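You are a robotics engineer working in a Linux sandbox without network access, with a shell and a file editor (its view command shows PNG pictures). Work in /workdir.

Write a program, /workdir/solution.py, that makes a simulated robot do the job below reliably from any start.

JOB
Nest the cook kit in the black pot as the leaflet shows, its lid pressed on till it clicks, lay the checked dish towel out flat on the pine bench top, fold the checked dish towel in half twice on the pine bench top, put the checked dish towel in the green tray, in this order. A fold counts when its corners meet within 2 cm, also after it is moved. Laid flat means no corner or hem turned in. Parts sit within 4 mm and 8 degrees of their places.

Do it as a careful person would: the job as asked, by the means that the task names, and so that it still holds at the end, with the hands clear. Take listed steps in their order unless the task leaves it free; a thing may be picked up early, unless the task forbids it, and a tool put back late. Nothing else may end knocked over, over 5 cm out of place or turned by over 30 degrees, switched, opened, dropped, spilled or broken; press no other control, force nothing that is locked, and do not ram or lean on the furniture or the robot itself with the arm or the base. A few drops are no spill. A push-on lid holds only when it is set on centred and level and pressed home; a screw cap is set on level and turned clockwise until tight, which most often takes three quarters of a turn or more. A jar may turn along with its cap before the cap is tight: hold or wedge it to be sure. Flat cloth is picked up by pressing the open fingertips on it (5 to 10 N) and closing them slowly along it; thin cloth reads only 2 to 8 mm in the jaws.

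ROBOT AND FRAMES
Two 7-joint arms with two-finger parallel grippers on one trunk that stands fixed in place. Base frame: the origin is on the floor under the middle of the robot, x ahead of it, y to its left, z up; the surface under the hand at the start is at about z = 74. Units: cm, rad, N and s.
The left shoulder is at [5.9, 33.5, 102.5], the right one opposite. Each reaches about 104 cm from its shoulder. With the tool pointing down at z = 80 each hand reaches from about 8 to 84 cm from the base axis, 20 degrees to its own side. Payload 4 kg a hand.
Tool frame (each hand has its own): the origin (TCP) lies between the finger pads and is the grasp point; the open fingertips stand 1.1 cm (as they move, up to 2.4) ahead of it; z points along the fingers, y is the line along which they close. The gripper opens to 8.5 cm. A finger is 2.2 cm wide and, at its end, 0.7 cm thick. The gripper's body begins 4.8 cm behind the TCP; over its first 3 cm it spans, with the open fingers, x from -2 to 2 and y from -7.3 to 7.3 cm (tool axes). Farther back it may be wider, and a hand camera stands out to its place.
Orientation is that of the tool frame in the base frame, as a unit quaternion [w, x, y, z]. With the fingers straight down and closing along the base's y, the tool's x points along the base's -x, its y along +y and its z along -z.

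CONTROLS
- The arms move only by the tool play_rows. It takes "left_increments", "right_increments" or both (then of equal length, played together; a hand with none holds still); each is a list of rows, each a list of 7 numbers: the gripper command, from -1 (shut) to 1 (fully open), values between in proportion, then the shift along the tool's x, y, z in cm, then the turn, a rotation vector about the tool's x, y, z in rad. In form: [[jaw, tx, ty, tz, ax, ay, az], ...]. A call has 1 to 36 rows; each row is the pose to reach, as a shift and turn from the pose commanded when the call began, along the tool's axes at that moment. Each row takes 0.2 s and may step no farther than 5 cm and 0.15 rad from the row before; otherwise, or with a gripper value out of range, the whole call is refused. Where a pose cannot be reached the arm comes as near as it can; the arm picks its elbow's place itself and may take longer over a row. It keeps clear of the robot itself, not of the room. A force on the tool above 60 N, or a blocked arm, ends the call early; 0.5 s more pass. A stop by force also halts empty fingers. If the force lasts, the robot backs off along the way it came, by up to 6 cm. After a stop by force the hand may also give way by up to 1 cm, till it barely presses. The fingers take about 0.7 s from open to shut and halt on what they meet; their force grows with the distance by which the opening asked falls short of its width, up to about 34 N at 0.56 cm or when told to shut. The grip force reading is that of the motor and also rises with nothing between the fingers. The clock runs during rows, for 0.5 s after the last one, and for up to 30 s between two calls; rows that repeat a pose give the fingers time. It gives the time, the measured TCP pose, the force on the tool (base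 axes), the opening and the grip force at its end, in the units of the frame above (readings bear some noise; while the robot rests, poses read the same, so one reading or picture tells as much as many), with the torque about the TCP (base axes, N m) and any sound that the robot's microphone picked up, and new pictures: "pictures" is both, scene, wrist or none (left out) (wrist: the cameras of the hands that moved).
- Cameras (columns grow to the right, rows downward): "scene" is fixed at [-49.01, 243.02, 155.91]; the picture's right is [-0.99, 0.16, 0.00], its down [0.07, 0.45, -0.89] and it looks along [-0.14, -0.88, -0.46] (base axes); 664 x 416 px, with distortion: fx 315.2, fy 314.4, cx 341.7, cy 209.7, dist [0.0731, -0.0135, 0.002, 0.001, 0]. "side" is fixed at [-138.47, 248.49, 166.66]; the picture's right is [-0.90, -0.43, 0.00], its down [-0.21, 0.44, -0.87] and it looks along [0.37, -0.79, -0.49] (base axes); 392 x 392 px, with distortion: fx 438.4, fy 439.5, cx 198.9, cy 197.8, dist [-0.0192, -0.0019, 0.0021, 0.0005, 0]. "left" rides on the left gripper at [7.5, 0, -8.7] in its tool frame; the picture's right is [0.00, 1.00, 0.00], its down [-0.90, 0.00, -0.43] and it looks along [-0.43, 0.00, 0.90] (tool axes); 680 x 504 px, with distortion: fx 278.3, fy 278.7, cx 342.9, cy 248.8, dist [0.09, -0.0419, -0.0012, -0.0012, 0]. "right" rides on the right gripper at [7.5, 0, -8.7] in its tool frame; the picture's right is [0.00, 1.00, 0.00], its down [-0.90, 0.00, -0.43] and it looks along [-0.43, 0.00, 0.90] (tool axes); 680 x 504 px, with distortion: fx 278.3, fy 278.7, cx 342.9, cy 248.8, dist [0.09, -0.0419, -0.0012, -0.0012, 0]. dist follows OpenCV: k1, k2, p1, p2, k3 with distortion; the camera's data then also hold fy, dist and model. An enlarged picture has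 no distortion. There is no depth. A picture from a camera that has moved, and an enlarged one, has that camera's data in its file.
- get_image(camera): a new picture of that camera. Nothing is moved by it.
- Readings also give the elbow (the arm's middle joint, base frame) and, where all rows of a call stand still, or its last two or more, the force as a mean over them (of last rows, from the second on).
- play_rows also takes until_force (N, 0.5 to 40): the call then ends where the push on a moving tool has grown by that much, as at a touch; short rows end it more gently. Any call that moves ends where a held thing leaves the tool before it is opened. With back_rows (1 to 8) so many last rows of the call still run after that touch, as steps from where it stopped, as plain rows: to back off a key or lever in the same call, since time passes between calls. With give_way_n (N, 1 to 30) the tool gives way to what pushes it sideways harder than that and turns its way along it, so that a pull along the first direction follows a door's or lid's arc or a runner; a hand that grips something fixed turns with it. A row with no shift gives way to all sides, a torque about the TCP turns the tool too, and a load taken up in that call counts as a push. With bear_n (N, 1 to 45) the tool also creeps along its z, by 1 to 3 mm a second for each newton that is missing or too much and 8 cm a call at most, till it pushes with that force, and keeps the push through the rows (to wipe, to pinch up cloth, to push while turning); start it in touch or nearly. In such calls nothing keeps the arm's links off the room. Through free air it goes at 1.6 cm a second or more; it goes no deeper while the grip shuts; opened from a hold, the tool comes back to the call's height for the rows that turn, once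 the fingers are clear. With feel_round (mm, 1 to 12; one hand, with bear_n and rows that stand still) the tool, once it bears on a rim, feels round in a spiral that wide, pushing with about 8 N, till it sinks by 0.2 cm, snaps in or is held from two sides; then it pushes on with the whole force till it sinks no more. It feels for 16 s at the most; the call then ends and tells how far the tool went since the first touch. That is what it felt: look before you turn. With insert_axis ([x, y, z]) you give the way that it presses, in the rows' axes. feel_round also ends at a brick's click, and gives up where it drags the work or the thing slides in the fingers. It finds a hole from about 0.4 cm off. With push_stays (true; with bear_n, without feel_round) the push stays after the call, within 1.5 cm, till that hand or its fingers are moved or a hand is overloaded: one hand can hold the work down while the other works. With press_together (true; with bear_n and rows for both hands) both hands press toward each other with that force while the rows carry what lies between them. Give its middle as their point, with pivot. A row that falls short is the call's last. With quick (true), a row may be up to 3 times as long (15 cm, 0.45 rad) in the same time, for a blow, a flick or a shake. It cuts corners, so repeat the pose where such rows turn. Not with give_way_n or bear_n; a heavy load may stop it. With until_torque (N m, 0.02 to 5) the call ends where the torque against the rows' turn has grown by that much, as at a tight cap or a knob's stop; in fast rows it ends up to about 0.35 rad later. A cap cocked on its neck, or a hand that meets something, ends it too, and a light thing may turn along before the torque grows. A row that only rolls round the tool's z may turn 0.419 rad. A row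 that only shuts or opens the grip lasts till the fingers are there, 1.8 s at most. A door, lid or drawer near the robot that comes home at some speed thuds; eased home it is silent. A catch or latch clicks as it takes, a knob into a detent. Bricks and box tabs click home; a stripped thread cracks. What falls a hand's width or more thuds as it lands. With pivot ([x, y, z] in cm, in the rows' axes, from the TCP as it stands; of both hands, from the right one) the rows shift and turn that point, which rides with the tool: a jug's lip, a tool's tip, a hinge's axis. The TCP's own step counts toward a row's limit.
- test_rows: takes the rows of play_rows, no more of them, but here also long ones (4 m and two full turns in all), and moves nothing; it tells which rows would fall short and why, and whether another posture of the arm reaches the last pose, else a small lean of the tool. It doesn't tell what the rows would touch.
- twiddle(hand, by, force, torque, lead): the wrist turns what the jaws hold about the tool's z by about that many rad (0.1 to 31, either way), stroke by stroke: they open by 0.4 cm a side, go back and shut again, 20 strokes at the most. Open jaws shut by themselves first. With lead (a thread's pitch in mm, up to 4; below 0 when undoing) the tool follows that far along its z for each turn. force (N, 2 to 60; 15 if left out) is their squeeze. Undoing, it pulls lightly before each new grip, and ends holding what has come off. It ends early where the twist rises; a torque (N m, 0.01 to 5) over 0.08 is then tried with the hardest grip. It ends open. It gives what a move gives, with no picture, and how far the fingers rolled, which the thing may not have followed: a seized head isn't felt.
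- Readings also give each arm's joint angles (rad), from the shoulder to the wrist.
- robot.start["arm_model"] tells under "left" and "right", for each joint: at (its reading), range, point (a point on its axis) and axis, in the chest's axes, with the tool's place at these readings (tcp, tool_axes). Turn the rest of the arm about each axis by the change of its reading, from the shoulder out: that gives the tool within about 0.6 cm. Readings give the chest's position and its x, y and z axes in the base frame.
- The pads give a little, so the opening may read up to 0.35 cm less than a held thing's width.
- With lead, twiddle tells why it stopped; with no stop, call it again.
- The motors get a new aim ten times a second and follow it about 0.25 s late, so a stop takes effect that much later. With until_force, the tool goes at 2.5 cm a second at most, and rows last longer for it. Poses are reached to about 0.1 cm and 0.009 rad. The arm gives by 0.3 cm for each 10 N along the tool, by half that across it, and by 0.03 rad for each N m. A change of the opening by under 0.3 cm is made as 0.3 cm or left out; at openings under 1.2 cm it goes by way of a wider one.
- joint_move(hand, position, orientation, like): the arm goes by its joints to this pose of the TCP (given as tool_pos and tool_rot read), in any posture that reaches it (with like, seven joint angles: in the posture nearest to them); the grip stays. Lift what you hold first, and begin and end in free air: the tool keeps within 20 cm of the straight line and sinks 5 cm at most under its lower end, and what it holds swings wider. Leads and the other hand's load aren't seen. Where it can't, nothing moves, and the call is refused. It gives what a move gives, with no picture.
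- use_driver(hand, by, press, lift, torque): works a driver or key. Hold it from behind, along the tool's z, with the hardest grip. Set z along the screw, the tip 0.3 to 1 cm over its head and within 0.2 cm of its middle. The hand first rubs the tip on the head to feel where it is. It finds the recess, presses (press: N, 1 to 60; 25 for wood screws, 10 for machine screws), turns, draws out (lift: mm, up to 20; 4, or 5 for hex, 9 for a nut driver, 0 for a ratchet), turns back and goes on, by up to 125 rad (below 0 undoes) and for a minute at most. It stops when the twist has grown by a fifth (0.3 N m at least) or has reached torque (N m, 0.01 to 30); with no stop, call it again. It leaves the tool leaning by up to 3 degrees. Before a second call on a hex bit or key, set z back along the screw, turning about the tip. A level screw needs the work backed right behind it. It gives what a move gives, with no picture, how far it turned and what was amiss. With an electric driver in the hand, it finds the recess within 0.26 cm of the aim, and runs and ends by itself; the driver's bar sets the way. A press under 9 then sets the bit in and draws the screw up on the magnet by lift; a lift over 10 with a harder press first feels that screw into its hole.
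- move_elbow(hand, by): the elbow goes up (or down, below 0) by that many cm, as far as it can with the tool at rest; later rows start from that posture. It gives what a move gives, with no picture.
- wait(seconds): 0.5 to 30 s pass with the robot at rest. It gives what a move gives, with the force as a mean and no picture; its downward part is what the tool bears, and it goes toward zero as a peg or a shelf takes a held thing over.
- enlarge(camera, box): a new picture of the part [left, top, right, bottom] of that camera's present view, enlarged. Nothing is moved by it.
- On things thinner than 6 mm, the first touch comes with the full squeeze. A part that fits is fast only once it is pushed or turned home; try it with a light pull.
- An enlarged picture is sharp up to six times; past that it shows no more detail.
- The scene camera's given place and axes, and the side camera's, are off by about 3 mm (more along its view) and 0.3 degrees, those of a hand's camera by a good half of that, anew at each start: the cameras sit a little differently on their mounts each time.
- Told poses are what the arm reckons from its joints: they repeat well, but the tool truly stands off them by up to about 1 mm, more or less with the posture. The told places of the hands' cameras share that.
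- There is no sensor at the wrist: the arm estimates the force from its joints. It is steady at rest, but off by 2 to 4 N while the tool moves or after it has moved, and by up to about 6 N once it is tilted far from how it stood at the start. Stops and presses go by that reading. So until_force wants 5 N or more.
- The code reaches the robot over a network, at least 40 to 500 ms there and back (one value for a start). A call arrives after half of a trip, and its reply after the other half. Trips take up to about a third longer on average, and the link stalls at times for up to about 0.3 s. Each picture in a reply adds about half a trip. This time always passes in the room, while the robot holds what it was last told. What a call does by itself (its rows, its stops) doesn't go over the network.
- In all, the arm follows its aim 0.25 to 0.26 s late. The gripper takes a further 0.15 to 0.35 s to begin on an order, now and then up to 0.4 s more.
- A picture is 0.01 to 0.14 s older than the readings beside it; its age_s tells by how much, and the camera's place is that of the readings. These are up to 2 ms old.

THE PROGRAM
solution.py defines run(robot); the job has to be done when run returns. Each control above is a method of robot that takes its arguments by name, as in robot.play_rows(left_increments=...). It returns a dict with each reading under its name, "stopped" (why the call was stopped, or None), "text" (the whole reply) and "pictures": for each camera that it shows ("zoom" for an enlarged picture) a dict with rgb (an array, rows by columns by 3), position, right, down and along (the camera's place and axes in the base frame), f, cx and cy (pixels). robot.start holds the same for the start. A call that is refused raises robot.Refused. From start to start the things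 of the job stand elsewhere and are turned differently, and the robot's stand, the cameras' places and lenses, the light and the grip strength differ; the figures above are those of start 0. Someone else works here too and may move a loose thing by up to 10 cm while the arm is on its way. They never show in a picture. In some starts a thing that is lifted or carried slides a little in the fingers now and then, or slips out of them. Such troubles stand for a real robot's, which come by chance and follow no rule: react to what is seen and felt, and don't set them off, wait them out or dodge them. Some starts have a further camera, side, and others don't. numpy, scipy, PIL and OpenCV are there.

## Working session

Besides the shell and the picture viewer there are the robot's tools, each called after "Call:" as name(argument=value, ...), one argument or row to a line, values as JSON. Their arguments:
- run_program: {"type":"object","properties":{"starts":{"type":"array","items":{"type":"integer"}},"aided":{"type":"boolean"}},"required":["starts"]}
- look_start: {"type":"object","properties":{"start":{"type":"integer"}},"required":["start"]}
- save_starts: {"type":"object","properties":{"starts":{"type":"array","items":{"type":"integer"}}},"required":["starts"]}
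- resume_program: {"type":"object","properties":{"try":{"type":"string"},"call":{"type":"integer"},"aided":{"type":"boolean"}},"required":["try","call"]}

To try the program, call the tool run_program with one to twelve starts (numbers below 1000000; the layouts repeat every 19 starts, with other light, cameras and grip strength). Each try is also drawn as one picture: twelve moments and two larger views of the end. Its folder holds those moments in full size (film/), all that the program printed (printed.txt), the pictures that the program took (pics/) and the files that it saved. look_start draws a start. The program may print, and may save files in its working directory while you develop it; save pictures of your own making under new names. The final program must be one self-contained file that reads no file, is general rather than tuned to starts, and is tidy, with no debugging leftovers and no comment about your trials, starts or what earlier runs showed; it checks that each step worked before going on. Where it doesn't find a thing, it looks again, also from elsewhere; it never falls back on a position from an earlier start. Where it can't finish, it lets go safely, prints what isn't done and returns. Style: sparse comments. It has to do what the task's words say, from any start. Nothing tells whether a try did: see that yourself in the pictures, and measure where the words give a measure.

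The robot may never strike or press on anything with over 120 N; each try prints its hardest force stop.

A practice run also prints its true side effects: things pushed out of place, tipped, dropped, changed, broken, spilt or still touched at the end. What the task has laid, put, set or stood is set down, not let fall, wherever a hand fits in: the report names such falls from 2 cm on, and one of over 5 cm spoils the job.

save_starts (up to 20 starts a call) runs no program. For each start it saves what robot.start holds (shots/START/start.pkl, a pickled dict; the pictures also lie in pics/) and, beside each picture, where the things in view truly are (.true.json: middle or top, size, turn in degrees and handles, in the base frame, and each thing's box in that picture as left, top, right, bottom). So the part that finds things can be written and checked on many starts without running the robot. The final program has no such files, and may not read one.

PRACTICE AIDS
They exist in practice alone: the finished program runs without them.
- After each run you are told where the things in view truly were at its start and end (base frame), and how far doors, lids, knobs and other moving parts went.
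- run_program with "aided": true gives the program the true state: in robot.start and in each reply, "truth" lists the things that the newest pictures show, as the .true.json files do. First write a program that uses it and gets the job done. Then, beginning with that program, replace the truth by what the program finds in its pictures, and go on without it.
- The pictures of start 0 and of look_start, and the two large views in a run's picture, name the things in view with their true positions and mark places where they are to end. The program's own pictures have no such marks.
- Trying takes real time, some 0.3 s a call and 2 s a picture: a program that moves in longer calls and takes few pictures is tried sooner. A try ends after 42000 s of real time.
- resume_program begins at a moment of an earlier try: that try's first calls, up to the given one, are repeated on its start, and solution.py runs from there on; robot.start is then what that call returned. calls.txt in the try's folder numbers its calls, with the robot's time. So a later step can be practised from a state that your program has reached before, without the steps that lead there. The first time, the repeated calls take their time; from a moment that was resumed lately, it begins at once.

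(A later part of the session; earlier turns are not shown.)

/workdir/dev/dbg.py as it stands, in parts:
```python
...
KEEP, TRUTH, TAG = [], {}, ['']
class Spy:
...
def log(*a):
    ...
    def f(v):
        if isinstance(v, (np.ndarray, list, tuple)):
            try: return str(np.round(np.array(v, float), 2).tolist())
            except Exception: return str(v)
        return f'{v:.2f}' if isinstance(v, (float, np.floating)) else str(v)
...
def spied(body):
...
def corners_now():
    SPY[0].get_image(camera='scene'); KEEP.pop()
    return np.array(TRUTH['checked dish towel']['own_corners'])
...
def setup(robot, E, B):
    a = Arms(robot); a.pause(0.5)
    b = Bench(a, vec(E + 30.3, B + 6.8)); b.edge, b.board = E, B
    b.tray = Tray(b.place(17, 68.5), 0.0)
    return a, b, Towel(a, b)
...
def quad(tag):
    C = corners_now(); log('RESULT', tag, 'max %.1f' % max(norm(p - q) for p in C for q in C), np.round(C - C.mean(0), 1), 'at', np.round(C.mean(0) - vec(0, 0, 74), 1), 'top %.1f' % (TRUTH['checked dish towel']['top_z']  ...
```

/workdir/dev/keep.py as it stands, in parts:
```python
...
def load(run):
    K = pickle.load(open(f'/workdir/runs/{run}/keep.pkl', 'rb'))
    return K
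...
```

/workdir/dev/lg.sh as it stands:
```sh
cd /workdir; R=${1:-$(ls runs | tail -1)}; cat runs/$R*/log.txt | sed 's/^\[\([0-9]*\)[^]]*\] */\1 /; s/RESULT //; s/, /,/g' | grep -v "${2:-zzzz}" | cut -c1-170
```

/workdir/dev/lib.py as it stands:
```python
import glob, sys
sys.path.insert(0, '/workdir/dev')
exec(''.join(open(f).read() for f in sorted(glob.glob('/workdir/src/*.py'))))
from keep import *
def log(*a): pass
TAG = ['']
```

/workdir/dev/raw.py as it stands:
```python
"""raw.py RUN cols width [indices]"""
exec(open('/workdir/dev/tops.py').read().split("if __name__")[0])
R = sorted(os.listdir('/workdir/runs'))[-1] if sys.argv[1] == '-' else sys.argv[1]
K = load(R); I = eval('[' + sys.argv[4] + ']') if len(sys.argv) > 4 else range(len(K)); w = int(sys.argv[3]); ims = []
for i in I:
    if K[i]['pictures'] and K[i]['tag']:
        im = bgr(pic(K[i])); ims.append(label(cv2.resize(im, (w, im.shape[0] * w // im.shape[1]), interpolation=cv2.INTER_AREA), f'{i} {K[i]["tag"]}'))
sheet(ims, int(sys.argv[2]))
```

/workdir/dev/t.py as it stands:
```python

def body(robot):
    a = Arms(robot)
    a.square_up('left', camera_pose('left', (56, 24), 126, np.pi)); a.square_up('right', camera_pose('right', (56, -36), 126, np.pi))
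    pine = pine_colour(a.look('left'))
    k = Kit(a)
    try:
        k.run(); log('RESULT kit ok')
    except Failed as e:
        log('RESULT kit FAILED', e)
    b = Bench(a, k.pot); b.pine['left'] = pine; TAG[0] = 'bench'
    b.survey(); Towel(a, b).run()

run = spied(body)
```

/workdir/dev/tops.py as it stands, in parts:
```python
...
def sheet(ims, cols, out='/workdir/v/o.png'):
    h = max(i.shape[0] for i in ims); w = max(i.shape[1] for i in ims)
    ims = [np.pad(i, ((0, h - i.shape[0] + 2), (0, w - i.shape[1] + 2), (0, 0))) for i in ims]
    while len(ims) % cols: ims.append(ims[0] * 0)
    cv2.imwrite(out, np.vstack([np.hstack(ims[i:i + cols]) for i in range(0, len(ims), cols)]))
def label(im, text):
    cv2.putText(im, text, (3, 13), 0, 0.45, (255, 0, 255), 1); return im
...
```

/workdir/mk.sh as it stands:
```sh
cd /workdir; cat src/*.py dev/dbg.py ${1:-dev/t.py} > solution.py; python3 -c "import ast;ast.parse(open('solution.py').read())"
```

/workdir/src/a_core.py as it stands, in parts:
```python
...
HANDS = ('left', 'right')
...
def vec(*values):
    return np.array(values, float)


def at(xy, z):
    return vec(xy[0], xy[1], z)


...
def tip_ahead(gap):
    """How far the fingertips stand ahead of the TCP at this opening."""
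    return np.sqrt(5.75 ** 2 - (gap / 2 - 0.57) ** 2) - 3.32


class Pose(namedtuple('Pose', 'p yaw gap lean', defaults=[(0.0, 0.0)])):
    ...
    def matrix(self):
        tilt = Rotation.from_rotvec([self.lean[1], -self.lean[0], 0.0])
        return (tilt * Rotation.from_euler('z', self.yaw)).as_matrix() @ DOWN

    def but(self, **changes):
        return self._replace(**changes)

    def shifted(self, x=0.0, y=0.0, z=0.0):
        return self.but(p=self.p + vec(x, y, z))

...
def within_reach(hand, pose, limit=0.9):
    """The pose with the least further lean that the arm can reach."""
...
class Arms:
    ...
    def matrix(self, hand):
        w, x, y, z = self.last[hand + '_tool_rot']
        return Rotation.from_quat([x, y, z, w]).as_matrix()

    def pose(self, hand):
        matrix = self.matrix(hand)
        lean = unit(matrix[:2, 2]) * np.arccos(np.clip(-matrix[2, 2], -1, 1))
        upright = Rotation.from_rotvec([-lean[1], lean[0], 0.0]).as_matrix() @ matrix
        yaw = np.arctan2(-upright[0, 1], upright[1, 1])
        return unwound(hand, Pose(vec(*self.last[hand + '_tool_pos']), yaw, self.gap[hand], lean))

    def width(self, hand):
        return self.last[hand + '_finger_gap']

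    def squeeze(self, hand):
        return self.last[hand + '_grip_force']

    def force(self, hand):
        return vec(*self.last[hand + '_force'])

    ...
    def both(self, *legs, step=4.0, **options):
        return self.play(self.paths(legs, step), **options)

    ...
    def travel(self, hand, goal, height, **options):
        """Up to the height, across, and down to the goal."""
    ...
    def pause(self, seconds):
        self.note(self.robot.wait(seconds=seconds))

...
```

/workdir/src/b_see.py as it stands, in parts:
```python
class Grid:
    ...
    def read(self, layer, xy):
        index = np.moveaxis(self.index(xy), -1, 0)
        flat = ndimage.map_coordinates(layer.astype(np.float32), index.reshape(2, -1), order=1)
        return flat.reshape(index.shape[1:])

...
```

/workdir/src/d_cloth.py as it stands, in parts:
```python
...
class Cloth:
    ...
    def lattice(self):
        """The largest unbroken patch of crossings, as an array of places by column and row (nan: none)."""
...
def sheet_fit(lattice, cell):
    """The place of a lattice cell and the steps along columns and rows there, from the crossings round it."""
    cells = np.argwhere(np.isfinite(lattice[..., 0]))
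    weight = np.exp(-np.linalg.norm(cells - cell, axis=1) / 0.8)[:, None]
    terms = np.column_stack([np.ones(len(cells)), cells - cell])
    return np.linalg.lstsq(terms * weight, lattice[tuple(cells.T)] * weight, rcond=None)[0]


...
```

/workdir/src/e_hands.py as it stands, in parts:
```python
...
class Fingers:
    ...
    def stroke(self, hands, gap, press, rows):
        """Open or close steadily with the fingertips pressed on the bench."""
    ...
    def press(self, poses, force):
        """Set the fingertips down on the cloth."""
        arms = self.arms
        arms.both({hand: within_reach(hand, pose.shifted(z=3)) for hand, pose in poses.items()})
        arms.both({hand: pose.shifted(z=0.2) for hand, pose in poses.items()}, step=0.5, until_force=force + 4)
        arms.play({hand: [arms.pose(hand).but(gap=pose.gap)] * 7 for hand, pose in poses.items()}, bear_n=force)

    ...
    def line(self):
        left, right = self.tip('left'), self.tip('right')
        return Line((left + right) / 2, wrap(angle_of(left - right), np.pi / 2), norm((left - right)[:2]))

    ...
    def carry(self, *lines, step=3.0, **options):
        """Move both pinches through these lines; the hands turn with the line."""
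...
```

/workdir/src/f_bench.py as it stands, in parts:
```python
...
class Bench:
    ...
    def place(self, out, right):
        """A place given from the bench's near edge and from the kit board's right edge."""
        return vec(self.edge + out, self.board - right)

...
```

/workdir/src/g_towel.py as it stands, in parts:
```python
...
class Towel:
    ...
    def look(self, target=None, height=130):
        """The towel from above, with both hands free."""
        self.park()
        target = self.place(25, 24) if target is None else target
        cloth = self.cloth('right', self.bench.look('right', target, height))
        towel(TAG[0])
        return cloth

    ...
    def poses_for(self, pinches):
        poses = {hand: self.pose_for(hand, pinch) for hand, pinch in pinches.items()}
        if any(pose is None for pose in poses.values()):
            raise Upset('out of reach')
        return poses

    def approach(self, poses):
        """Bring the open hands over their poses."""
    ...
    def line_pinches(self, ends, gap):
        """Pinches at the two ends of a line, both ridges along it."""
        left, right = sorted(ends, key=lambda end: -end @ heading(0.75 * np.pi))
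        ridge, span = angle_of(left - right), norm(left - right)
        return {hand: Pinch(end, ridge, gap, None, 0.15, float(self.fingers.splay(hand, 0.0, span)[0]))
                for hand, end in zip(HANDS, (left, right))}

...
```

View /workdir/v/o.png

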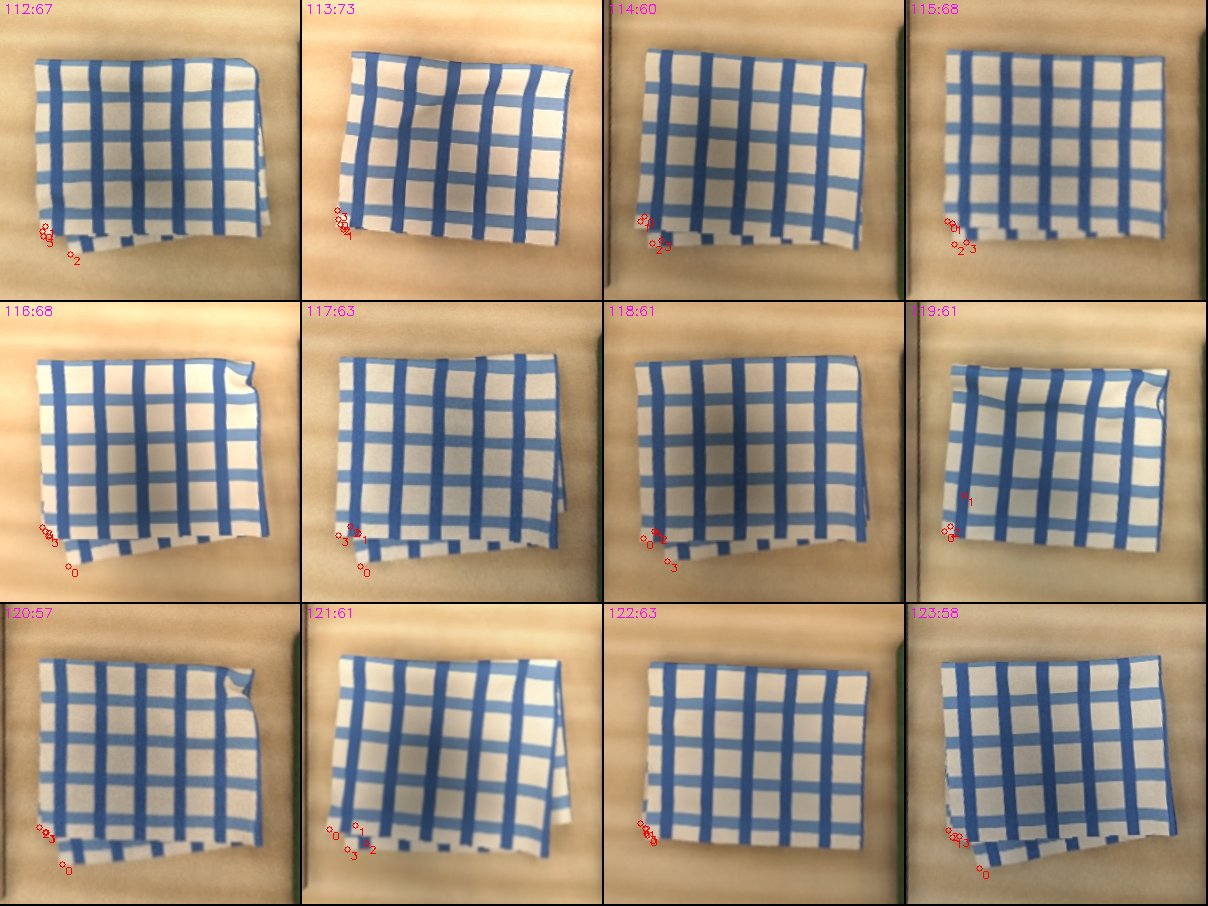

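```bash
cd /workdir && grep -n "RESULT fold1\|mounts\|bench \|aim back" runs/072_start120/log.txt runs/072_start116/log.txt runs/072_start123/log.txt | cut -c1-170; sed -n 228,240p runs/072_start120/calls.txt; cat > dev/t_p1.py <<'E'

def body(robot):
    a, b, t = setup(robot, 21.75, 2.0); f = t.fingers; t.layers = 2
    cloth = t.look(t.place(18, 22), 118); lattice = cloth.lattice()
    if lattice[4, -1, 0] < lattice[4, 0, 0]: lattice = lattice[:, ::-1]
    C0 = corners_now(); log('start', C0)
    M = (C0[0] + C0[1] + C0[2] + C0[3]) / 4
    ends = [sheet_fit(lattice, (4, row))[0] for row in (0.05, 4.45)]
    log('ends', ends, 'true mid', M)
    P = t.line_pinches(ends, 6.5); poses = t.poses_for(P)
    poses['left'] = poses['left'].but(yaw=poses['left'].yaw - np.pi)
    a.travel('left', within_reach('left', poses['left'].shifted(x=-3, y=20, z=16)), 96)
    t.approach(poses); f.press(poses, 9)
    def snap(tag):
        TAG[0] = tag; a.look('left', (230, 250, 450, 413)); log('RESULT', tag, np.round(corners_now() - C0, 1), [a.width(h) for h in HANDS], [a.force(h)[2] for h in HANDS])
    snap('pressed')
    for g in (5.5, 4.5, 3.5, 2.5, 1.3, 0.0):
        f.stroke(HANDS, g, 9, 2); snap('g%.1f' % g)
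    for z in (0.4, 2, 4):
        a.both({h: a.pose(h).shifted(z=z) for h in HANDS}, step=1.0); snap('z%.1f' % z)
run = spied(body)
E
sh mk.sh dev/t_p1.py
```

```text
runs/072_start120/log.txt:44:[127 233s p33] bench 21.50 1.99 0.88 0.31 pot says [22.23, 1.94]
runs/072_start120/log.txt:69:[210 446s p46] mounts [0.09, 0.06, -0.43] [0.13, 0.01, 0.0]
runs/072_start120/log.txt:73:[213 450s p48] RESULT aim back [-0.53, -0.35]
runs/072_start120/log.txt:79:[231 492s p49] RESULT fold1 bottom-top L [0.4, -0.2, -0.1] R [0.1, -0.7, -0.1]
runs/072_start116/log.txt:62:[175 281s p42] bench 31.75 11.83 0.99 0.35 pot says [32.31, 12.28]
runs/072_start116/log.txt:100:[286 563s p57] mounts [0.27, 0.05, -0.45] [-0.08, -0.03, -0.0]
runs/072_start116/log.txt:104:[289 567s p59] RESULT aim back [-0.3, 0.03]
runs/072_start116/log.txt:111:[308 614s p60] RESULT fold1 bottom-top L [0.1, -0.4, -0.1] R [-0.1, -0.5, -0.1]
runs/072_start123/log.txt:44:[126 208s p33] bench 21.75 6.86 1.06 0.32 pot says [21.99, 6.81]
runs/072_start123/log.txt:75:[220 432s p47] mounts [-0.19, 0.06, -0.12] [-0.02, 0.04, 0.0]
runs/072_start123/log.txt:79:[223 436s p49] RESULT aim back [-0.0, -0.18]
runs/072_start123/log.txt:86:[242 480s p50] RESULT fold1 bottom-top L [0.1, 0.0, -0.2] R [0.1, -0.8, -0.9]
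228 484.8 s play_rows
229 488.3 s play_rows
230 492.2 s play_rows
231 492.6 s get_image
232 496.7 s play_rows
233 497.1 s get_image
234 497.8 s get_image
235 499.4 s play_rows
236 501.5 s play_rows
237 503.8 s play_rows
238 513.5 s play_rows
239 514.5 s play_rows
240 517.7 s play_rows
```

Call:
resume_program(
  try="072_start120",
  call=231,
  aided=true,
)

```text
start 120: the program ran to its end; ended at 547 s after 40 calls; force stops 0; side effects: camp tray was pushed out of place; camp towel is still touched; picture: runs/073_start120/film.png
truly, at the start (base frame, cm): windscreen ring middle [52.2, 21.5, 77.7], turned -166.0 degrees; brass dish middle [29.2, 27.1, 75.9], turned 143.0 degrees; purple can stove middle [41.5, 24.5, 77.2], turned -90.0 degrees; orange flame cover middle [41.3, 7.5, 76.7], turned -90.0 degrees; white fuel measure middle [40.5, 16.2, 75.7], turned -90.0 degrees; billy lid middle [31.3, 10.0, 76.3], turned -90.0 degrees; checked dish towel middle [52.2, -15.7, 76.6], its own corners [[53.8, -29.5, 74.1], [48.5, -17.7, 74.1], [58.5, -6.3, 74.1], [48.2, -20.0, 77.8]], 16% lying open; pine bench top top [61.5, -20.5, 74.0], turned 90.0 degrees; camp tray top [43.7, -54.5, 74.4], turned -82.0 degrees; black billy pot middle [52.3, 8.8, 78.8], turned -90.0 degrees; cook kit board middle [42.5, 16.0, 75.0], turned -90.0 degrees; green tray middle [43.7, -54.5, 75.5], turned -82.0 degrees; cook kit leaflet middle [88.7, -26.8, 87.3], turned -91.0 degrees
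truly, at the end (base frame, cm): windscreen ring middle [52.6, 8.8, 78.0], turned -166.0 degrees; brass dish middle [52.8, 8.7, 76.2], turned 143.0 degrees; purple can stove middle [52.6, 8.6, 77.7], turned -95.0 degrees; orange flame cover middle [52.7, 8.6, 79.7], turned -90.0 degrees; white fuel measure middle [52.7, 8.6, 80.9], turned -89.0 degrees; billy lid middle [52.6, 8.7, 83.4], turned -90.0 degrees; checked dish towel middle [39.9, -21.9, 76.4], its own corners [[30.8, -35.8, 74.2], [29.7, -9.5, 74.1], [29.3, -9.2, 74.2], [29.9, -34.1, 74.2]], 37% lying open; pine bench top top [61.5, -20.5, 74.0], turned 90.0 degrees; camp tray top [38.7, -66.5, 74.4], turned -90.0 degrees; black billy pot middle [52.6, 8.7, 78.8], turned -90.0 degrees; cook kit board middle [42.5, 16.0, 75.0], turned -90.0 degrees; cook kit leaflet middle [88.7, -26.8, 87.3], turned -91.0 degrees; green camp t-shirt middle [71.1, -56.0, 77.5], its own corners (two of the hem, then the upper outer ends) [[79.2, -56.5, 74.2], [71.6, -58.3, 74.1], [69.5, -46.2, 74.1], [77.2, -63.3, 74.3]], the middle of its top edge [61.9, -50.7, 74.2], 17% lying open; wind gauge board middle [53.5, -20.5, 42.5], turned -90.0 degrees
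```

```bash
cd /workdir && sh dev/lg.sh; python3 dev/raw.py - 5 300
```

```text
4 towel 29,-40,0.1 29,-4,0.1 29,-4,0.2 29,-39,0.2 0.50 top 1.1 sides 0.7 35.7 0.5 35.2
5 start [[29.3,-39.8,74.1],[29.4,-4.1,74.1],[29.0,-3.9,74.2],[29.2,-39.1,74.2]]
5 ends [[30.95,-21.38],[48.12,-21.84]] true mid [29.22,-21.72,74.15]
13 pressed [[0.0,0.0,0.0],[0.0,-0.1,0.0],[0.0,0.0,0.0],[0.0,0.0,0.0]] [6.61,6.54] [8.7,8.4]
16 g5.5 [[-0.1,0.4,0.0],[-0.1,-0.7,0.0],[-0.1,-0.6,0.0],[0.0,0.4,0.0]] [5.49,5.49] [8.2,13.1]
19 g4.5 [[-0.1,0.9,0.0],[0.0,-1.1,0.0],[0.0,-1.0,0.0],[-0.1,0.9,0.0]] [4.55,4.55] [8.5,8.8]
22 g3.5 [[0.0,1.4,0.0],[0.0,-1.7,0.0],[0.1,-1.6,0.0],[0.0,1.4,0.0]] [3.43,3.43] [9.9,8.4]
25 g2.5 [[-0.1,1.8,0.0],[0.1,-2.2,0.0],[0.1,-2.0,0.0],[0.0,1.8,0.0]] [2.42,2.48] [9.0,9.7]
28 g1.3 [[0.4,1.8,0.0],[-0.1,-2.9,0.0],[0.0,-2.7,0.0],[0.2,2.3,0.0]] [1.19,1.15] [9.2,7.5]
31 g0.0 [[0.7,1.8,0.0],[-0.1,-3.0,0.0],[-0.1,-3.0,0.1],[0.4,2.5,0.0]] [0.59,0.63] [8.4,8.6]
34 z0.4 [[1.0,1.8,0.0],[-0.1,-3.0,0.0],[-0.1,-3.0,0.0],[0.7,2.6,0.0]] [0.56,0.35] [4.1,2.6]
37 z2.0 [[1.1,2.0,0.0],[0.2,-3.1,0.0],[0.2,-3.0,0.0],[0.5,3.1,0.0]] [0.35,0.35] [-1.8,-0.1]
40 z4.0 [[1.5,4.0,0.1],[0.3,-5.4,0.0],[0.3,-5.3,0.0],[0.7,5.0,0.0]] [0.35,0.35] [-1.7,-0.1]
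```

View /workdir/v/o.png

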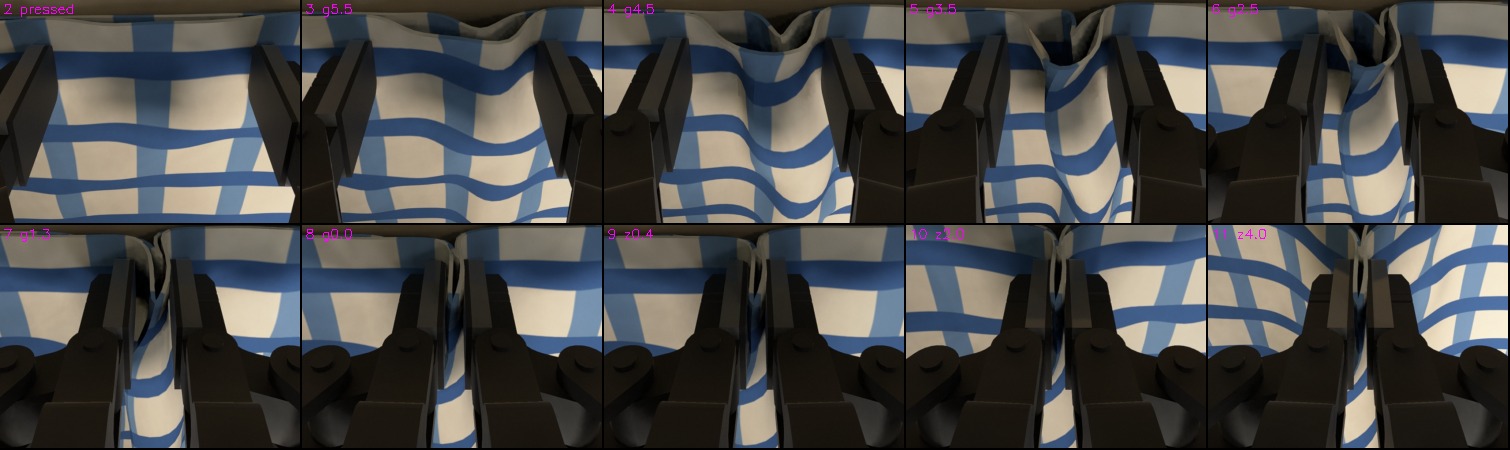

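```bash
cd /workdir && for r in $(ls runs | awk -F_ '$1>=26 && $1<=63'); do if grep -q "pick gap2\|fold2\|quartered" runs/$r/log.txt 2>/dev/null; then echo "$r $(grep -h 'pick gap2\|RESULT fold2\|RESULT hang \[' runs/$r/log.txt | sed 's/^\[[^]]*\] *//; s/RESULT //; s/, /,/g' | tr '\n' ' ' | cut -c1-260)"; fi; done | head -40; python3 - <<'E'
exec(open('/workdir/dev/tops.py').read().split("if __name__")[0])
K = load('073_start120')
sheet([label(cv2.resize(bgr(pic(K[i]))[:260, 90:590], None, fx=1, fy=1), K[i]['tag']) for i in (3,4,5,6,7,8)], 3)
E
```

```text
037_start5 fold2 max 6.3 xy [[2.9,-1.3,-0.6],[-0.4,-0.4,-0.3],[-1.6,3.1,-0.1],[-0.9,-1.3,1.0]] 
038_start100 pick gap2 5.00 fold2 bottom-top L [-0.9,-1.8,-0.3] R [-0.2,-8.2,-1.0] 
038_start101 pick gap2 5.00 fold2 bottom-top L [-2.7,0.8,-0.2] R [-15.1,-5.3,0.0] pick gap2 5.00 fold2 max 19.2 [[-1.0,0.9,-0.2],[-8.3,-16.9,-0.2],[-8.2,-13.3,-0.2]] 
038_start106 pick gap2 6.00 fold2 bottom-top L [-0.8,-1.8,-0.3] R [3.2,-15.4,0.0] 
038_start107 pick gap2 6.00 fold2 max 18.4 [[-2.3,-1.8,-0.5],[-7.8,-16.7,-0.5],[-7.9,-12.7,-0.6]] pick gap2 6.00 fold2 max 17.4 [[6.4,16.2,-0.5],[4.6,13.9,-0.5],[-0.4,0.5,-0.5]] 
038_start108 pick gap2 6.00 fold2 max 17.2 [[3.6,16.8,-1.7],[-4.3,5.5,-2.0],[4.7,14.3,-2.1]] pick gap2 6.00 fold2 bottom-top L [2.4,2.5,-0.3] R [-0.6,-4.3,-1.2] 
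040_start101 pick gap2 5.00 fold2 max 17.1 [[8.6,11.3,-1.3],[-2.3,-1.9,-1.4],[5.3,11.0,-1.4]] 
041_start101 pick gap2 5.00 hang [[0.0,-2.5,-2.5],[-0.5,1.4,0.9],[0.9,2.4,1.4],[-0.4,-1.2,0.3]] fold2 max 6.4 [[-1.1,-3.0,-0.2],[-3.6,-4.1,-0.5],[0.4,0.9,-0.5]] hang [[2.5,-9.6,-3.2],[1.7,-6.6,-3.5],[-0.9,10.0,3.2],[-3.3,6.3,3.6]] 
042_start101 hang [[-0.6,-2.3,-0.7],[-0.0,1.0,-1.2],[1.5,1.7,-0.7],[-0.8,-0.4,2.5]] fold2 max 4.1 [[-0.1,-3.3,-0.1],[3.2,-1.2,-0.2],[0.5,0.8,-0.5]] 
044_start101 hang [[-0.9,-11.3,-5.0],[2.8,-3.1,-1.9],[-0.2,7.4,4.8],[-1.6,6.9,2.1]] fold2 max 19.5 [[2.3,3.7,0.0],[10.8,16.2,0.0],[7.5,15.7,0.0]] 
045_start101 hang [[-0.3,-1.0,-2.8],[-0.4,0.6,1.8],[1.4,0.9,2.0],[-0.8,-0.4,-1.0]] fold2 max 7.2 [[-5.4,-1.7,-0.3],[1.3,0.9,-0.3],[-3.8,-1.1,-0.3]] 
061_start101 
062_start101 
063_start101 pick gap2 6.50 hang [[-0.4,0.0,-0.2],[-0.2,-0.7,-0.5],[1.3,0.6,0.6],[-0.7,0.1,0.2]] fold2 max 1.6 [[-0.3,0.0,-0.2],[-0.3,-0.3,-0.3],[1.0,0.7,-0.4]] 
```

View /workdir/v/o.png

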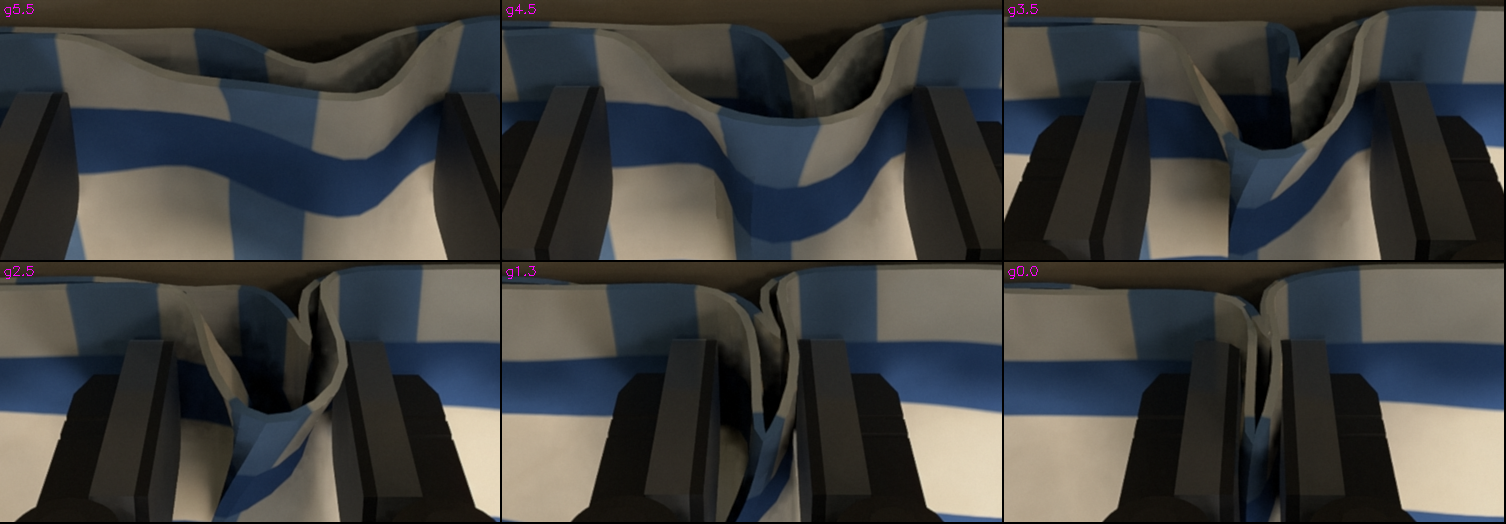

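```bash
cd /workdir && cat > dev/t_p1.py <<'E'

def body(robot):
    a, b, t = setup(robot, 21.75, 2.0); f = t.fingers; t.layers = 2
    cloth = t.look(t.place(18, 22), 118); lattice = cloth.lattice()
    if lattice[4, -1, 0] < lattice[4, 0, 0]: lattice = lattice[:, ::-1]
    C0 = corners_now()
    ends = [sheet_fit(lattice, (4, row))[0] for row in (0.05, 4.45)]
    G = 3.7
    P = t.line_pinches(ends, G); poses = t.poses_for(P)
    poses['left'] = poses['left'].but(yaw=poses['left'].yaw - np.pi)
    a.travel('left', within_reach('left', poses['left'].shifted(x=-3, y=20, z=16)), 96)
    t.approach(poses); f.press(poses, 9)
    def snap(tag):
        TAG[0] = tag; a.look('left', (270, 270, 410, 374)); log('RESULT', tag, np.round(corners_now() - C0, 1), [a.width(h) for h in HANDS], [a.squeeze(h) for h in HANDS])
    snap('pressed')
    for g in (3.0, 2.3, 1.4, 0.0):
        f.stroke(HANDS, g, 9, 2); snap('g%.1f' % g)
    for z in (0.4, 2):
        a.both({h: a.pose(h).shifted(z=z) for h in HANDS}, step=1.0); snap('z%.1f' % z)
    f.carry(f.line()._replace(middle=at(f.line().middle, 95))); a.pause(1); snap('hang'); quad('hang')
run = spied(body)
E
sh mk.sh dev/t_p1.py
```

```text
(no output)
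```

Call:
resume_program(
  try="072_start120",
  call=231,
  aided=true,
)

```text
start 120: the program ran to its end; ended at 543 s after 36 calls; force stops 0; side effects: camp tray was pushed out of place; camp towel is still touched; picture: runs/074_start120/film.png
truly, at the start (base frame, cm): windscreen ring middle [52.2, 21.5, 77.7], turned -166.0 degrees; brass dish middle [29.2, 27.1, 75.9], turned 143.0 degrees; purple can stove middle [41.5, 24.5, 77.2], turned -90.0 degrees; orange flame cover middle [41.3, 7.5, 76.7], turned -90.0 degrees; white fuel measure middle [40.5, 16.2, 75.7], turned -90.0 degrees; billy lid middle [31.3, 10.0, 76.3], turned -90.0 degrees; checked dish towel middle [52.2, -15.7, 76.6], its own corners [[53.8, -29.5, 74.1], [48.5, -17.7, 74.1], [58.5, -6.3, 74.1], [48.2, -20.0, 77.8]], 16% lying open; pine bench top top [61.5, -20.5, 74.0], turned 90.0 degrees; camp tray top [43.7, -54.5, 74.4], turned -82.0 degrees; black billy pot middle [52.3, 8.8, 78.8], turned -90.0 degrees; cook kit board middle [42.5, 16.0, 75.0], turned -90.0 degrees; green tray middle [43.7, -54.5, 75.5], turned -82.0 degrees; cook kit leaflet middle [88.7, -26.8, 87.3], turned -91.0 degrees
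truly, at the end (base frame, cm): billy lid middle [52.6, 8.7, 83.4], turned -90.0 degrees; checked dish towel middle [43.6, -21.7, 84.2], its own corners [[37.3, -25.4, 74.1], [50.4, -13.2, 74.1], [28.7, -20.1, 78.8], [29.7, -22.0, 78.9]], 12% lying open; pine bench top top [61.5, -20.5, 74.0], turned 90.0 degrees; camp tray top [38.7, -66.5, 74.4], turned -90.0 degrees; black billy pot middle [52.6, 8.7, 78.8], turned -90.0 degrees; cook kit leaflet middle [88.7, -26.8, 87.3], turned -91.0 degrees; green camp t-shirt middle [71.1, -56.0, 77.5], its own corners (two of the hem, then the upper outer ends) [[79.2, -56.5, 74.2], [71.6, -58.3, 74.1], [69.5, -46.2, 74.1], [77.2, -63.3, 74.3]], the middle of its top edge [61.9, -50.7, 74.2], 17% lying open; cook kit board middle [42.5, 16.0, 75.0], turned -90.0 degrees
```

```bash
cd /workdir && sh dev/lg.sh; python3 dev/raw.py - 4 330
```

```text
4 towel 29,-40,0.1 29,-4,0.1 29,-4,0.2 29,-39,0.2 0.50 top 1.1 sides 0.7 35.7 0.5 35.2
13 pressed [[0.0,0.0,0.0],[0.0,-0.1,0.0],[0.0,0.0,0.0],[0.0,0.0,0.0]] [3.71,3.74] [1.2,0.4]
16 g3.0 [[0.0,0.2,0.0],[-0.2,-0.7,0.0],[-0.2,-0.6,0.0],[0.0,0.2,0.0]] [2.97,3.01] [1.5,1.7]
19 g2.3 [[0.1,0.5,0.0],[-0.2,-1.1,0.0],[-0.1,-0.9,0.0],[0.1,0.5,0.0]] [2.2,2.24] [1.5,1.8]
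22 g1.4 [[0.3,0.6,0.0],[0.2,-1.1,0.0],[0.2,-1.0,0.0],[0.2,0.9,0.0]] [1.36,1.36] [1.4,1.9]
25 g0.0 [[0.7,0.7,0.0],[0.3,-1.1,0.0],[0.0,-1.5,0.0],[0.4,1.3,0.0]] [0.45,0.21] [4.0,30.6]
28 z0.4 [[0.7,0.7,0.0],[0.3,-1.1,0.0],[0.0,-1.5,0.0],[0.4,1.3,0.0]] [0.45,0.21] [3.5,31.3]
31 z2.0 [[0.7,0.7,0.0],[0.3,-1.1,0.0],[0.1,-1.5,0.0],[0.2,1.7,0.0]] [0.24,0.21] [30.7,30.8]
35 hang [[8.0,14.4,0.0],[21.0,-9.1,0.0],[-0.3,-16.2,4.6],[0.5,17.2,4.7]] [0.24,0.21] [31.4,30.3]
36 hang max 23.3 [[0.8,-5.2,-2.4],[13.9,7.0,-2.4],[-7.8,0.0,2.3],[-6.8,-1.8,2.4]] at [36.5,-20.2,2.5] top 22.3
```

View /workdir/v/o.png

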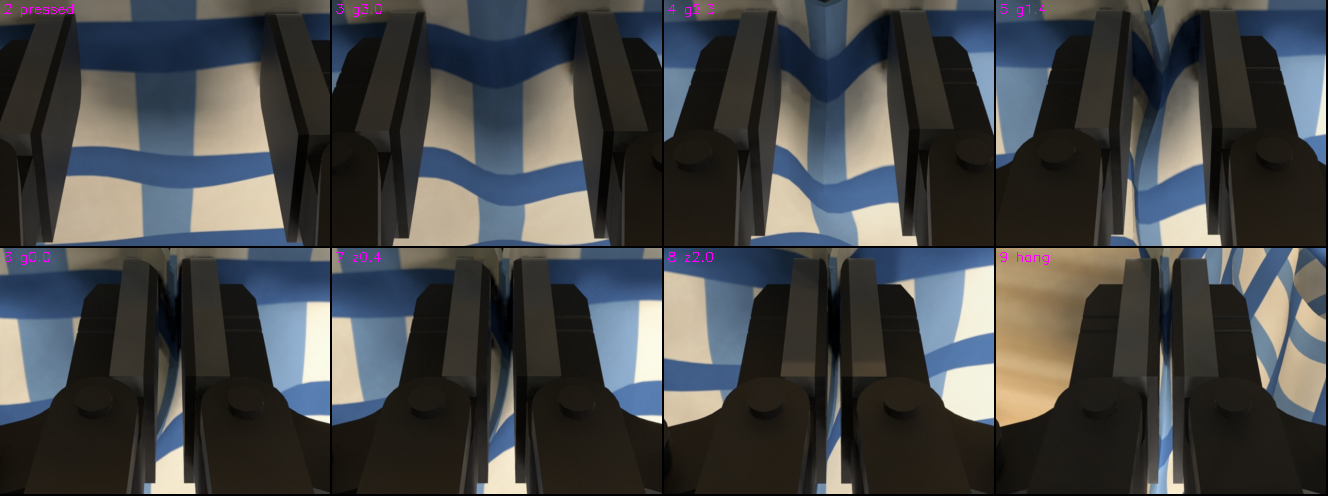

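```bash
cd /workdir && for r in 038_start100 038_start101 038_start106 038_start107 038_start108 040_start101 041_start101; do echo "== $r"; awk '/RESULT fold1/{l=$0} /pick gap2/{f=1; print l} /RESULT fold2|UPSET/{if(f)print; f=0} f' runs/$r/log.txt | grep -E 'fold1|gap2|pinched|fold2|UPSET' | sed 's/^\[[^]]*\] *//; s/RESULT //; s/, /,/g' | tr '\n' ';' | cut -c1-420; echo; done; for f in dev/t_f2.py dev/t_f3.py; do head -30 $f; done; ls runs | sed -n '/^039/,/^063/p' | tr '\n' ' '
```

```text
== 038_start100
fold1 bottom-top L [0.1,0.7,-0.2] R [-0.1,0.4,-0.9];pick gap2 5.00;pinched l 1.09/28 r 0.89/34;fold2 bottom-top L [-0.9,-1.8,-0.3] R [-0.2,-8.2,-1.0];

== 038_start101
fold1 bottom-top L [0.1,-0.6,-0.6] R [0.0,-1.0,-0.2];pick gap2 5.00;pinched l 1.12/28 r 1.00/26;fold2 bottom-top L [-2.7,0.8,-0.2] R [-15.1,-5.3,0.0];fold1 bottom-top L [0.1,-0.4,-0.1] R [-0.1,-0.8,-0.2];pick gap2 5.00;pinched l 1.08/28 r 0.40/29;fold2 max 19.2 [[-1.0,0.9,-0.2],[-8.3,-16.9,-0.2],[-8.2,-13.3,-0.2]];

== 038_start106
fold1 bottom-top L [-0.1,-1.5,-0.1] R [0.4,0.6,-0.6];pick gap2 6.00;pinched l 1.09/28 r 0.99/29;fold2 bottom-top L [-0.8,-1.8,-0.3] R [3.2,-15.4,0.0];

== 038_start107
fold1 bottom-top L [-0.1,-0.8,0.0] R [0.3,0.3,-0.4];pick gap2 6.00;pinched l 1.09/34 r 1.13/34;fold2 max 18.4 [[-2.3,-1.8,-0.5],[-7.8,-16.7,-0.5],[-7.9,-12.7,-0.6]];fold1 bottom-top L [0.4,0.6,-0.2] R [0.3,-0.3,-0.3];pick gap2 6.00;pinched l 1.05/30 r 0.70/4;pinched l 1.05/32 r 0.43/9;pinched l 1.05/31 r 0.39/22;fold2 max 17.4 [[6.4,16.2,-0.5],[4.6,13.9,-0.5],[-0.4,0.5,-0.5]];

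== 038_start108
fold1 bottom-top L [-0.1,0.7,-0.2] R [-0.2,0.1,-0.5];pick gap2 6.00;pinched l 1.01/41 r 0.84/18;fold2 max 17.2 [[3.6,16.8,-1.7],[-4.3,5.5,-2.0],[4.7,14.3,-2.1]];fold1 bottom-top L [-0.3,-0.8,0.0] R [0.8,0.3,-0.3];pick gap2 6.00;pinched l 1.08/36 r 0.65/33;fold2 bottom-top L [2.4,2.5,-0.3] R [-0.6,-4.3,-1.2];

== 040_start101
pick gap2 5.00;pinched l 1.12/28 r 0.36/27;pinched l 1.12/27 r 0.36/28;pinched l 1.12/28 r 0.36/28;pinched l 1.12/23 r 0.36/28;fold2 towel 24,-13,1.5 22,-15,0.1 29,-2,0.1 32,-2,0.2 0.34 top 2.6 sides 14.3 3.3 15.0 3.3;fold2 max 17.1 [[8.6,11.3,-1.3],[-2.3,-1.9,-1.4],[5.3,11.0,-1.4]];

== 041_start101
pick gap2 5.00;pinched l 0.84/10 r 0.36/28;pinched l 0.68/27 r 0.36/28;pinched l 0.72/21 r 0.36/28;pinched l 0.76/18 r 0.36/28;fold2 towel 28,-3,0.1 32,1,0.6 32,2,0.1 31,-2,0.4 0.28 top 1.9 sides 2.7 5.5 1.1 4.2;fold2 max 6.4 [[-1.1,-3.0,-0.2],[-3.6,-4.1,-0.5],[0.4,0.9,-0.5]];


def body(robot):
    a, b, t = setup(robot, 21.75, 2.0); t.layers = 2; f = t.fingers
    a.mount['left'] += vec(-0.37, 0.04, 0); a.mount['right'] += vec(-0.02, 0.04, 0)
    FIX.update(close=1, gap2=5.0, stow=(4.0, 1.2, 1.0))
    TAG[0] = 'state'; cloth = t.look(b.place(18, 22), 118)
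    t.fold_second(cloth, cloth.lattice())
    cloth = t.look(b.place(18, 22), 118)
    if t.quartered(cloth):
        b.bring_tray(b.board - cloth.points[:, 1].min() + 3.5)
        t.stow(t.look(cloth.outline()[0], 112))
        t.look(b.tray.centre, 112); folds('stowed')

run = spied(body)

def half_pinch(a, f, places, gap0, gap1, press, tilt):
    poses = {}
    for h, p in places.items():
        pose = Pose(at(p, BENCH + 0.3), -np.pi / 2 * SIDE[h], gap0, vec(tilt, -SIDE[h] * 0.2))
        poses[h] = pose.but(p=pose.p + vec(0, 0, 0.22) - pose.matrix[:, 2] * tip_ahead(gap0))
    hands = list(poses)
    a.both(*[{h: within_reach(h, p.shifted(z=r)) for h, p in poses.items()} for r in (14, 3)])
    a.both({h: p.shifted(z=0.2) for h, p in poses.items()}, step=0.5, until_force=12)
    a.play({h: [a.pose(h).but(gap=gap0)] * 7 for h in poses}, bear_n=press)
    f.stroke(hands, gap1, press, 8, (1, 0))
    for h in hands: a.look(h)
    folds('laid')
    f.withdraw(hands)

def body(robot):
    a, b, t = setup(robot, 21.75, 2.0); t.layers = 2; f = t.fingers
    a.mount['left'] += vec(-0.37, 0.04, 0); a.mount['right'] += vec(-0.02, 0.04, 0)
    TAG[0] = 'state'; cloth = t.look(b.place(18, 22), 118); lattice = cloth.lattice()
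    if lattice[4, -1, 0] < lattice[4, 0, 0]: lattice = lattice[:, ::-1]
    ends = [sheet_fit(lattice, (4, row))[0] + vec(0, OFFSET) for row in (0.05, 4.45)]
    log(ends, corners_now())
    t.fold(cloth, ends, GAP, -12.5, 19.5)
    t.layers = 4; cloth = t.look(b.place(18, 22), 118); folds('fold2')
    C = corners_now(); hem = C[:, 0].min(); y = C[:, 1].mean()
    half_pinch(a, f, {'left': vec(hem + 0.3 + 3.2, y - 2), 'right': vec(hem + 0.3 + 3.2, y - 19.5)}, 6.4, 3.2, 6, 0.04)
    t.look(b.place(18, 22), 118); folds('adjusted')

OFFSET, GAP = 1.35, 8.3
run = spied(body)
039_start101 040_start101 041_start101 042_start101 043_start101 044_start101 045_start101 046_start101 047_start101 048_start101 049_start101 050_start101 051_start101 052_start101 053_start101 054_start101 055_start101 056_start101 057_start101 058_start101 059_start101 060_start101 061_start101 062_start101 063_start101 
```

```bash
cd /workdir && for s in 112 113 114 115 116 117 118 119 120 121 122 123; do echo "$s $(awk '/pick stow/{f=1} /RESULT stowed/{f=0} f' runs/072_start$s/log.txt | sed 's/^\[[^]]*\] *//; s/RESULT //; s/, /,/g' | grep -E 'pick|pinched l' | tr '\n' ';') $(grep -h 'RESULT quartered\|RESULT pinched' runs/072_start$s/log.txt | sed 's/.*RESULT //; s/, /,/g; s/\[\[.*\]\] at//' | tr '\n' ';')"; done; python3 - <<'E'
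import re, numpy as np
for s in range(112, 124):
    L = open(f'/workdir/runs/072_start{s}/log.txt').read().split('\n'); o = {}
    for l in L:
        m = re.search(r'RESULT (quartered|pinched|laid|stowed|final) max \S+ (\[\[.*\]\]) at', l)
        if m and (m.group(1) != 'laid' or 'pinched' in o): o[m.group(1)] = np.array(eval(m.group(2)))
    q = o['quartered']; print(s, 'pinched', (o['pinched'] - q)[:, 0].round(1), 'stowed dx', (o['stowed'] - q)[:, 0].round(1), 'dy', (o['stowed'] - q)[:, 1].round(1), 'z', q[:, 2])
E
```

```text
112 pick stow [6.6,5.9,10.0];pinched l 0.72/14 r 1.04/36;pinched l 0.68/28 r 1.04/37; quartered max 3.8  [37.2,3.6,0.3] top 3.2;pinched max 4.0  [39.6,3.6,0.3] top 3.9;
113 pick stow [6.5,3.6,9.0];pinched l 0.73/22 r 0.77/32; quartered max 1.9  [33.7,6.4,0.5] top 3.1;pinched max 1.2  [37.2,6.2,0.5] top 3.9;
114 pick stow [6.5,3.6,9.0];pinched l 1.15/19 r 1.15/18; quartered max 2.9  [31.1,-1.5,0.4] top 2.5;pinched max 3.6  [32.9,-2.0,0.4] top 3.4;
115 pick stow [6.5,3.6,9.0];pinched l 1.12/27 r 1.03/28; quartered max 2.9  [37.8,2.5,0.6] top 2.3;pinched max 2.9  [40.5,2.4,0.7] top 3.5;
116 pick stow [6.6,5.9,10.0];pinched l 0.80/7 r 0.60/24;pinched l 0.72/13 r 0.60/24;pinched l 0.72/16 r 0.60/24; quartered max 4.6  [41.8,3.8,0.2] top 2.1;pinched max 4.1  [44.4,3.7,0.2] top 3.8;
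117 pick stow [6.6,5.9,10.0];pinched l 1.04/23 r 0.67/17; quartered max 4.1  [32.1,4.0,0.4] top 1.9;pinched max 3.9  [34.8,3.7,0.4] top 3.5;
118 pick stow [6.6,5.9,10.0];pinched l 1.19/29 r 0.59/16; quartered max 3.3  [37.8,-3.4,0.3] top 1.8;pinched max 3.5  [40.2,-3.6,0.4] top 3.6;
119 pick stow [6.5,3.6,9.0];pinched l 0.71/18 r 0.71/36; quartered max 4.2  [34.2,4.2,0.2] top 3.9;pinched max 4.0  [37.1,4.5,0.2] top 5.0;
120 pick stow [6.5,3.6,9.0];pinched l 1.12/22 r 0.88/24; quartered max 4.4  [31.6,-2.1,0.2] top 1.9;pinched max 4.3  [34.3,-2.1,0.2] top 3.5;
121 pick stow [6.6,5.9,10.0];pinched l 0.72/8 r 0.84/7;pinched l 0.65/12 r 0.72/16;pinched l 0.65/26 r 0.72/16; quartered max 4.0  [36.0,-2.0,0.3] top 2.0;pinched max 4.1  [38.8,-2.0,0.4] top 3.9;
122 pick stow [6.6,5.9,10.0];pinched l 0.77/10 r 0.77/5;pinched l 0.59/39 r 0.53/39; quartered max 1.6  [33.0,5.6,0.5] top 2.1;pinched max 1.8  [36.2,5.7,0.4] top 3.9;
123 pick stow [6.5,3.6,9.0];pinched l 0.99/33 r 0.63/10;pinched l 0.99/33 r 0.53/39; quartered max 4.9  [32.1,2.0,0.5] top 1.9;pinched max 4.9  [34.6,2.1,0.5] top 3.3;
112 pinched [ 0.2 -0.2 -0.3  0.3] stowed dx [-0.2  0.3 -0.3  0.3] dy [ 0.1 -0.1 -0.2  0.1] z [ 0.2 -0.2  0.2 -0.1]
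113 pinched [-0.5  0.9  0.2 -0.7] stowed dx [-0.2  0.8  0.  -0.7] dy [ 0.  -0.1 -0.3  0.2] z [-0.3 -0.   0.9 -0.5]
114 pinched [-0.3  0.6 -0.3 -0.2] stowed dx [ 3.  -1.4 -0.8 -0.8] dy [-1.8  0.2  0.6  1. ] z [-0.3  0.5  0.1 -0.3]
115 pinched [0.  0.1 0.  0. ] stowed dx [ 1.  -0.6 -0.5  0.2] dy [ 0.9 -1.7 -1.1  1.8] z [-0.4  1.1 -0.1 -0.5]
116 pinched [ 0.1 -0.3 -0.4  0.3] stowed dx [ 0.2  0.1  0.2 -0.5] dy [ 0.   0.1  0.2 -0.3] z [-0.   0.  -0.2  0.2]
117 pinched [ 0.1 -0.1 -0.2  0. ] stowed dx [ 0.1  0.  -0.1 -0.1] dy [ 0.   0.2  0.1 -0.3] z [-0.  -0.  -0.3  0.4]
118 pinched [ 0.3 -0.1 -0.1 -0.2] stowed dx [-0.7  0.4  0.3  0.1] dy [ 0.   0.2  0.6 -0.6] z [ 0.2 -0.   0.1 -0.2]
119 pinched [ 0.5 -0.4 -0.2 -0.1] stowed dx [ 0.6 -1.   0.   0.4] dy [ 0.2  0.1 -0.1 -0.1] z [ 0.1  0.1 -0.1 -0.1]
120 pinched [-0.1  0.  -0.1  0. ] stowed dx [ 0.1  0.   0.1 -0.3] dy [-0.3  0.1  0.3  0. ] z [-0.1  0.  -0.1  0.1]
121 pinched [ 0.3 -0.4 -0.3  0.2] stowed dx [-0.3 -0.1 -0.1  0.2] dy [ 0.1  0.  -0.1  0.1] z [ 0.5 -0.2 -0.2 -0.2]
122 pinched [-0.1 -0.2  0.2  0.1] stowed dx [ 0.1 -0.6  0.3 -0.2] dy [ 0.3  0.   0.3 -0.2] z [ 0.2 -0.  -0.5  0.4]
123 pinched [-0.1  0.  -0.1  0. ] stowed dx [ 0.   0.3 -0.1 -0.2] dy [-0.1  0.4  0.3 -0.7] z [-0.4 -0.1 -0.4  0.8]
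```

```bash
cd /workdir && cat > dev/t_p2.py <<'E'

def body(robot):
    a, b, t = setup(robot, 21.75, 2.0); f = t.fingers; t.layers = 2
    cloth = t.look(t.place(18, 22), 118); lattice = cloth.lattice()
    if lattice[4, -1, 0] < lattice[4, 0, 0]: lattice = lattice[:, ::-1]
    C0 = corners_now()
    ends = [sheet_fit(lattice, (4, row))[0] - vec(0, 0.3) for row in (ROW, 4.45)]
    P = t.line_pinches(ends, 3.7); poses = t.poses_for(P)
    poses['left'] = poses['left'].but(yaw=poses['left'].yaw - np.pi)
    a.travel('left', within_reach('left', poses['left'].shifted(x=-3, y=20, z=16)), 96)
    t.approach(poses); f.press(poses, 9)
    def snap(tag):
        TAG[0] = tag; a.look('left', (245, 230, 435, 371)); log('RESULT', tag, np.round(corners_now() - C0, 1)[:, 1], [a.width(h) for h in HANDS], [a.squeeze(h) for h in HANDS])
    f.stroke(HANDS, 2.4, 9, 4); snap('one')
    a.both({h: a.pose(h).shifted(z=0.9) for h in HANDS})
    poses = {h: p.but(gap=G2, p=p.p + p.matrix[:, 2] * (tip_ahead(p.gap) - tip_ahead(G2))) for h, p in poses.items()}
    f.press(poses, 9); snap('pressed')
    for g in np.arange(G2 - 1.0, 1.0, -1.0):
        f.stroke(HANDS, g, 9, 2); snap('g%.1f' % g)
    f.stroke(HANDS, 0.0, 9, 2); snap('shut')
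    for z in (0.4, 2):
        a.both({h: a.pose(h).shifted(z=z) for h in HANDS}, step=1.0); snap('z%.1f' % z)
    f.carry(f.line()._replace(middle=at(f.line().middle, 95))); a.pause(1); snap('hang'); quad('hang')
ROW, G2 = 0.1, 5.4
run = spied(body)
E
sh mk.sh dev/t_p2.py
```

```text
(no output)
```

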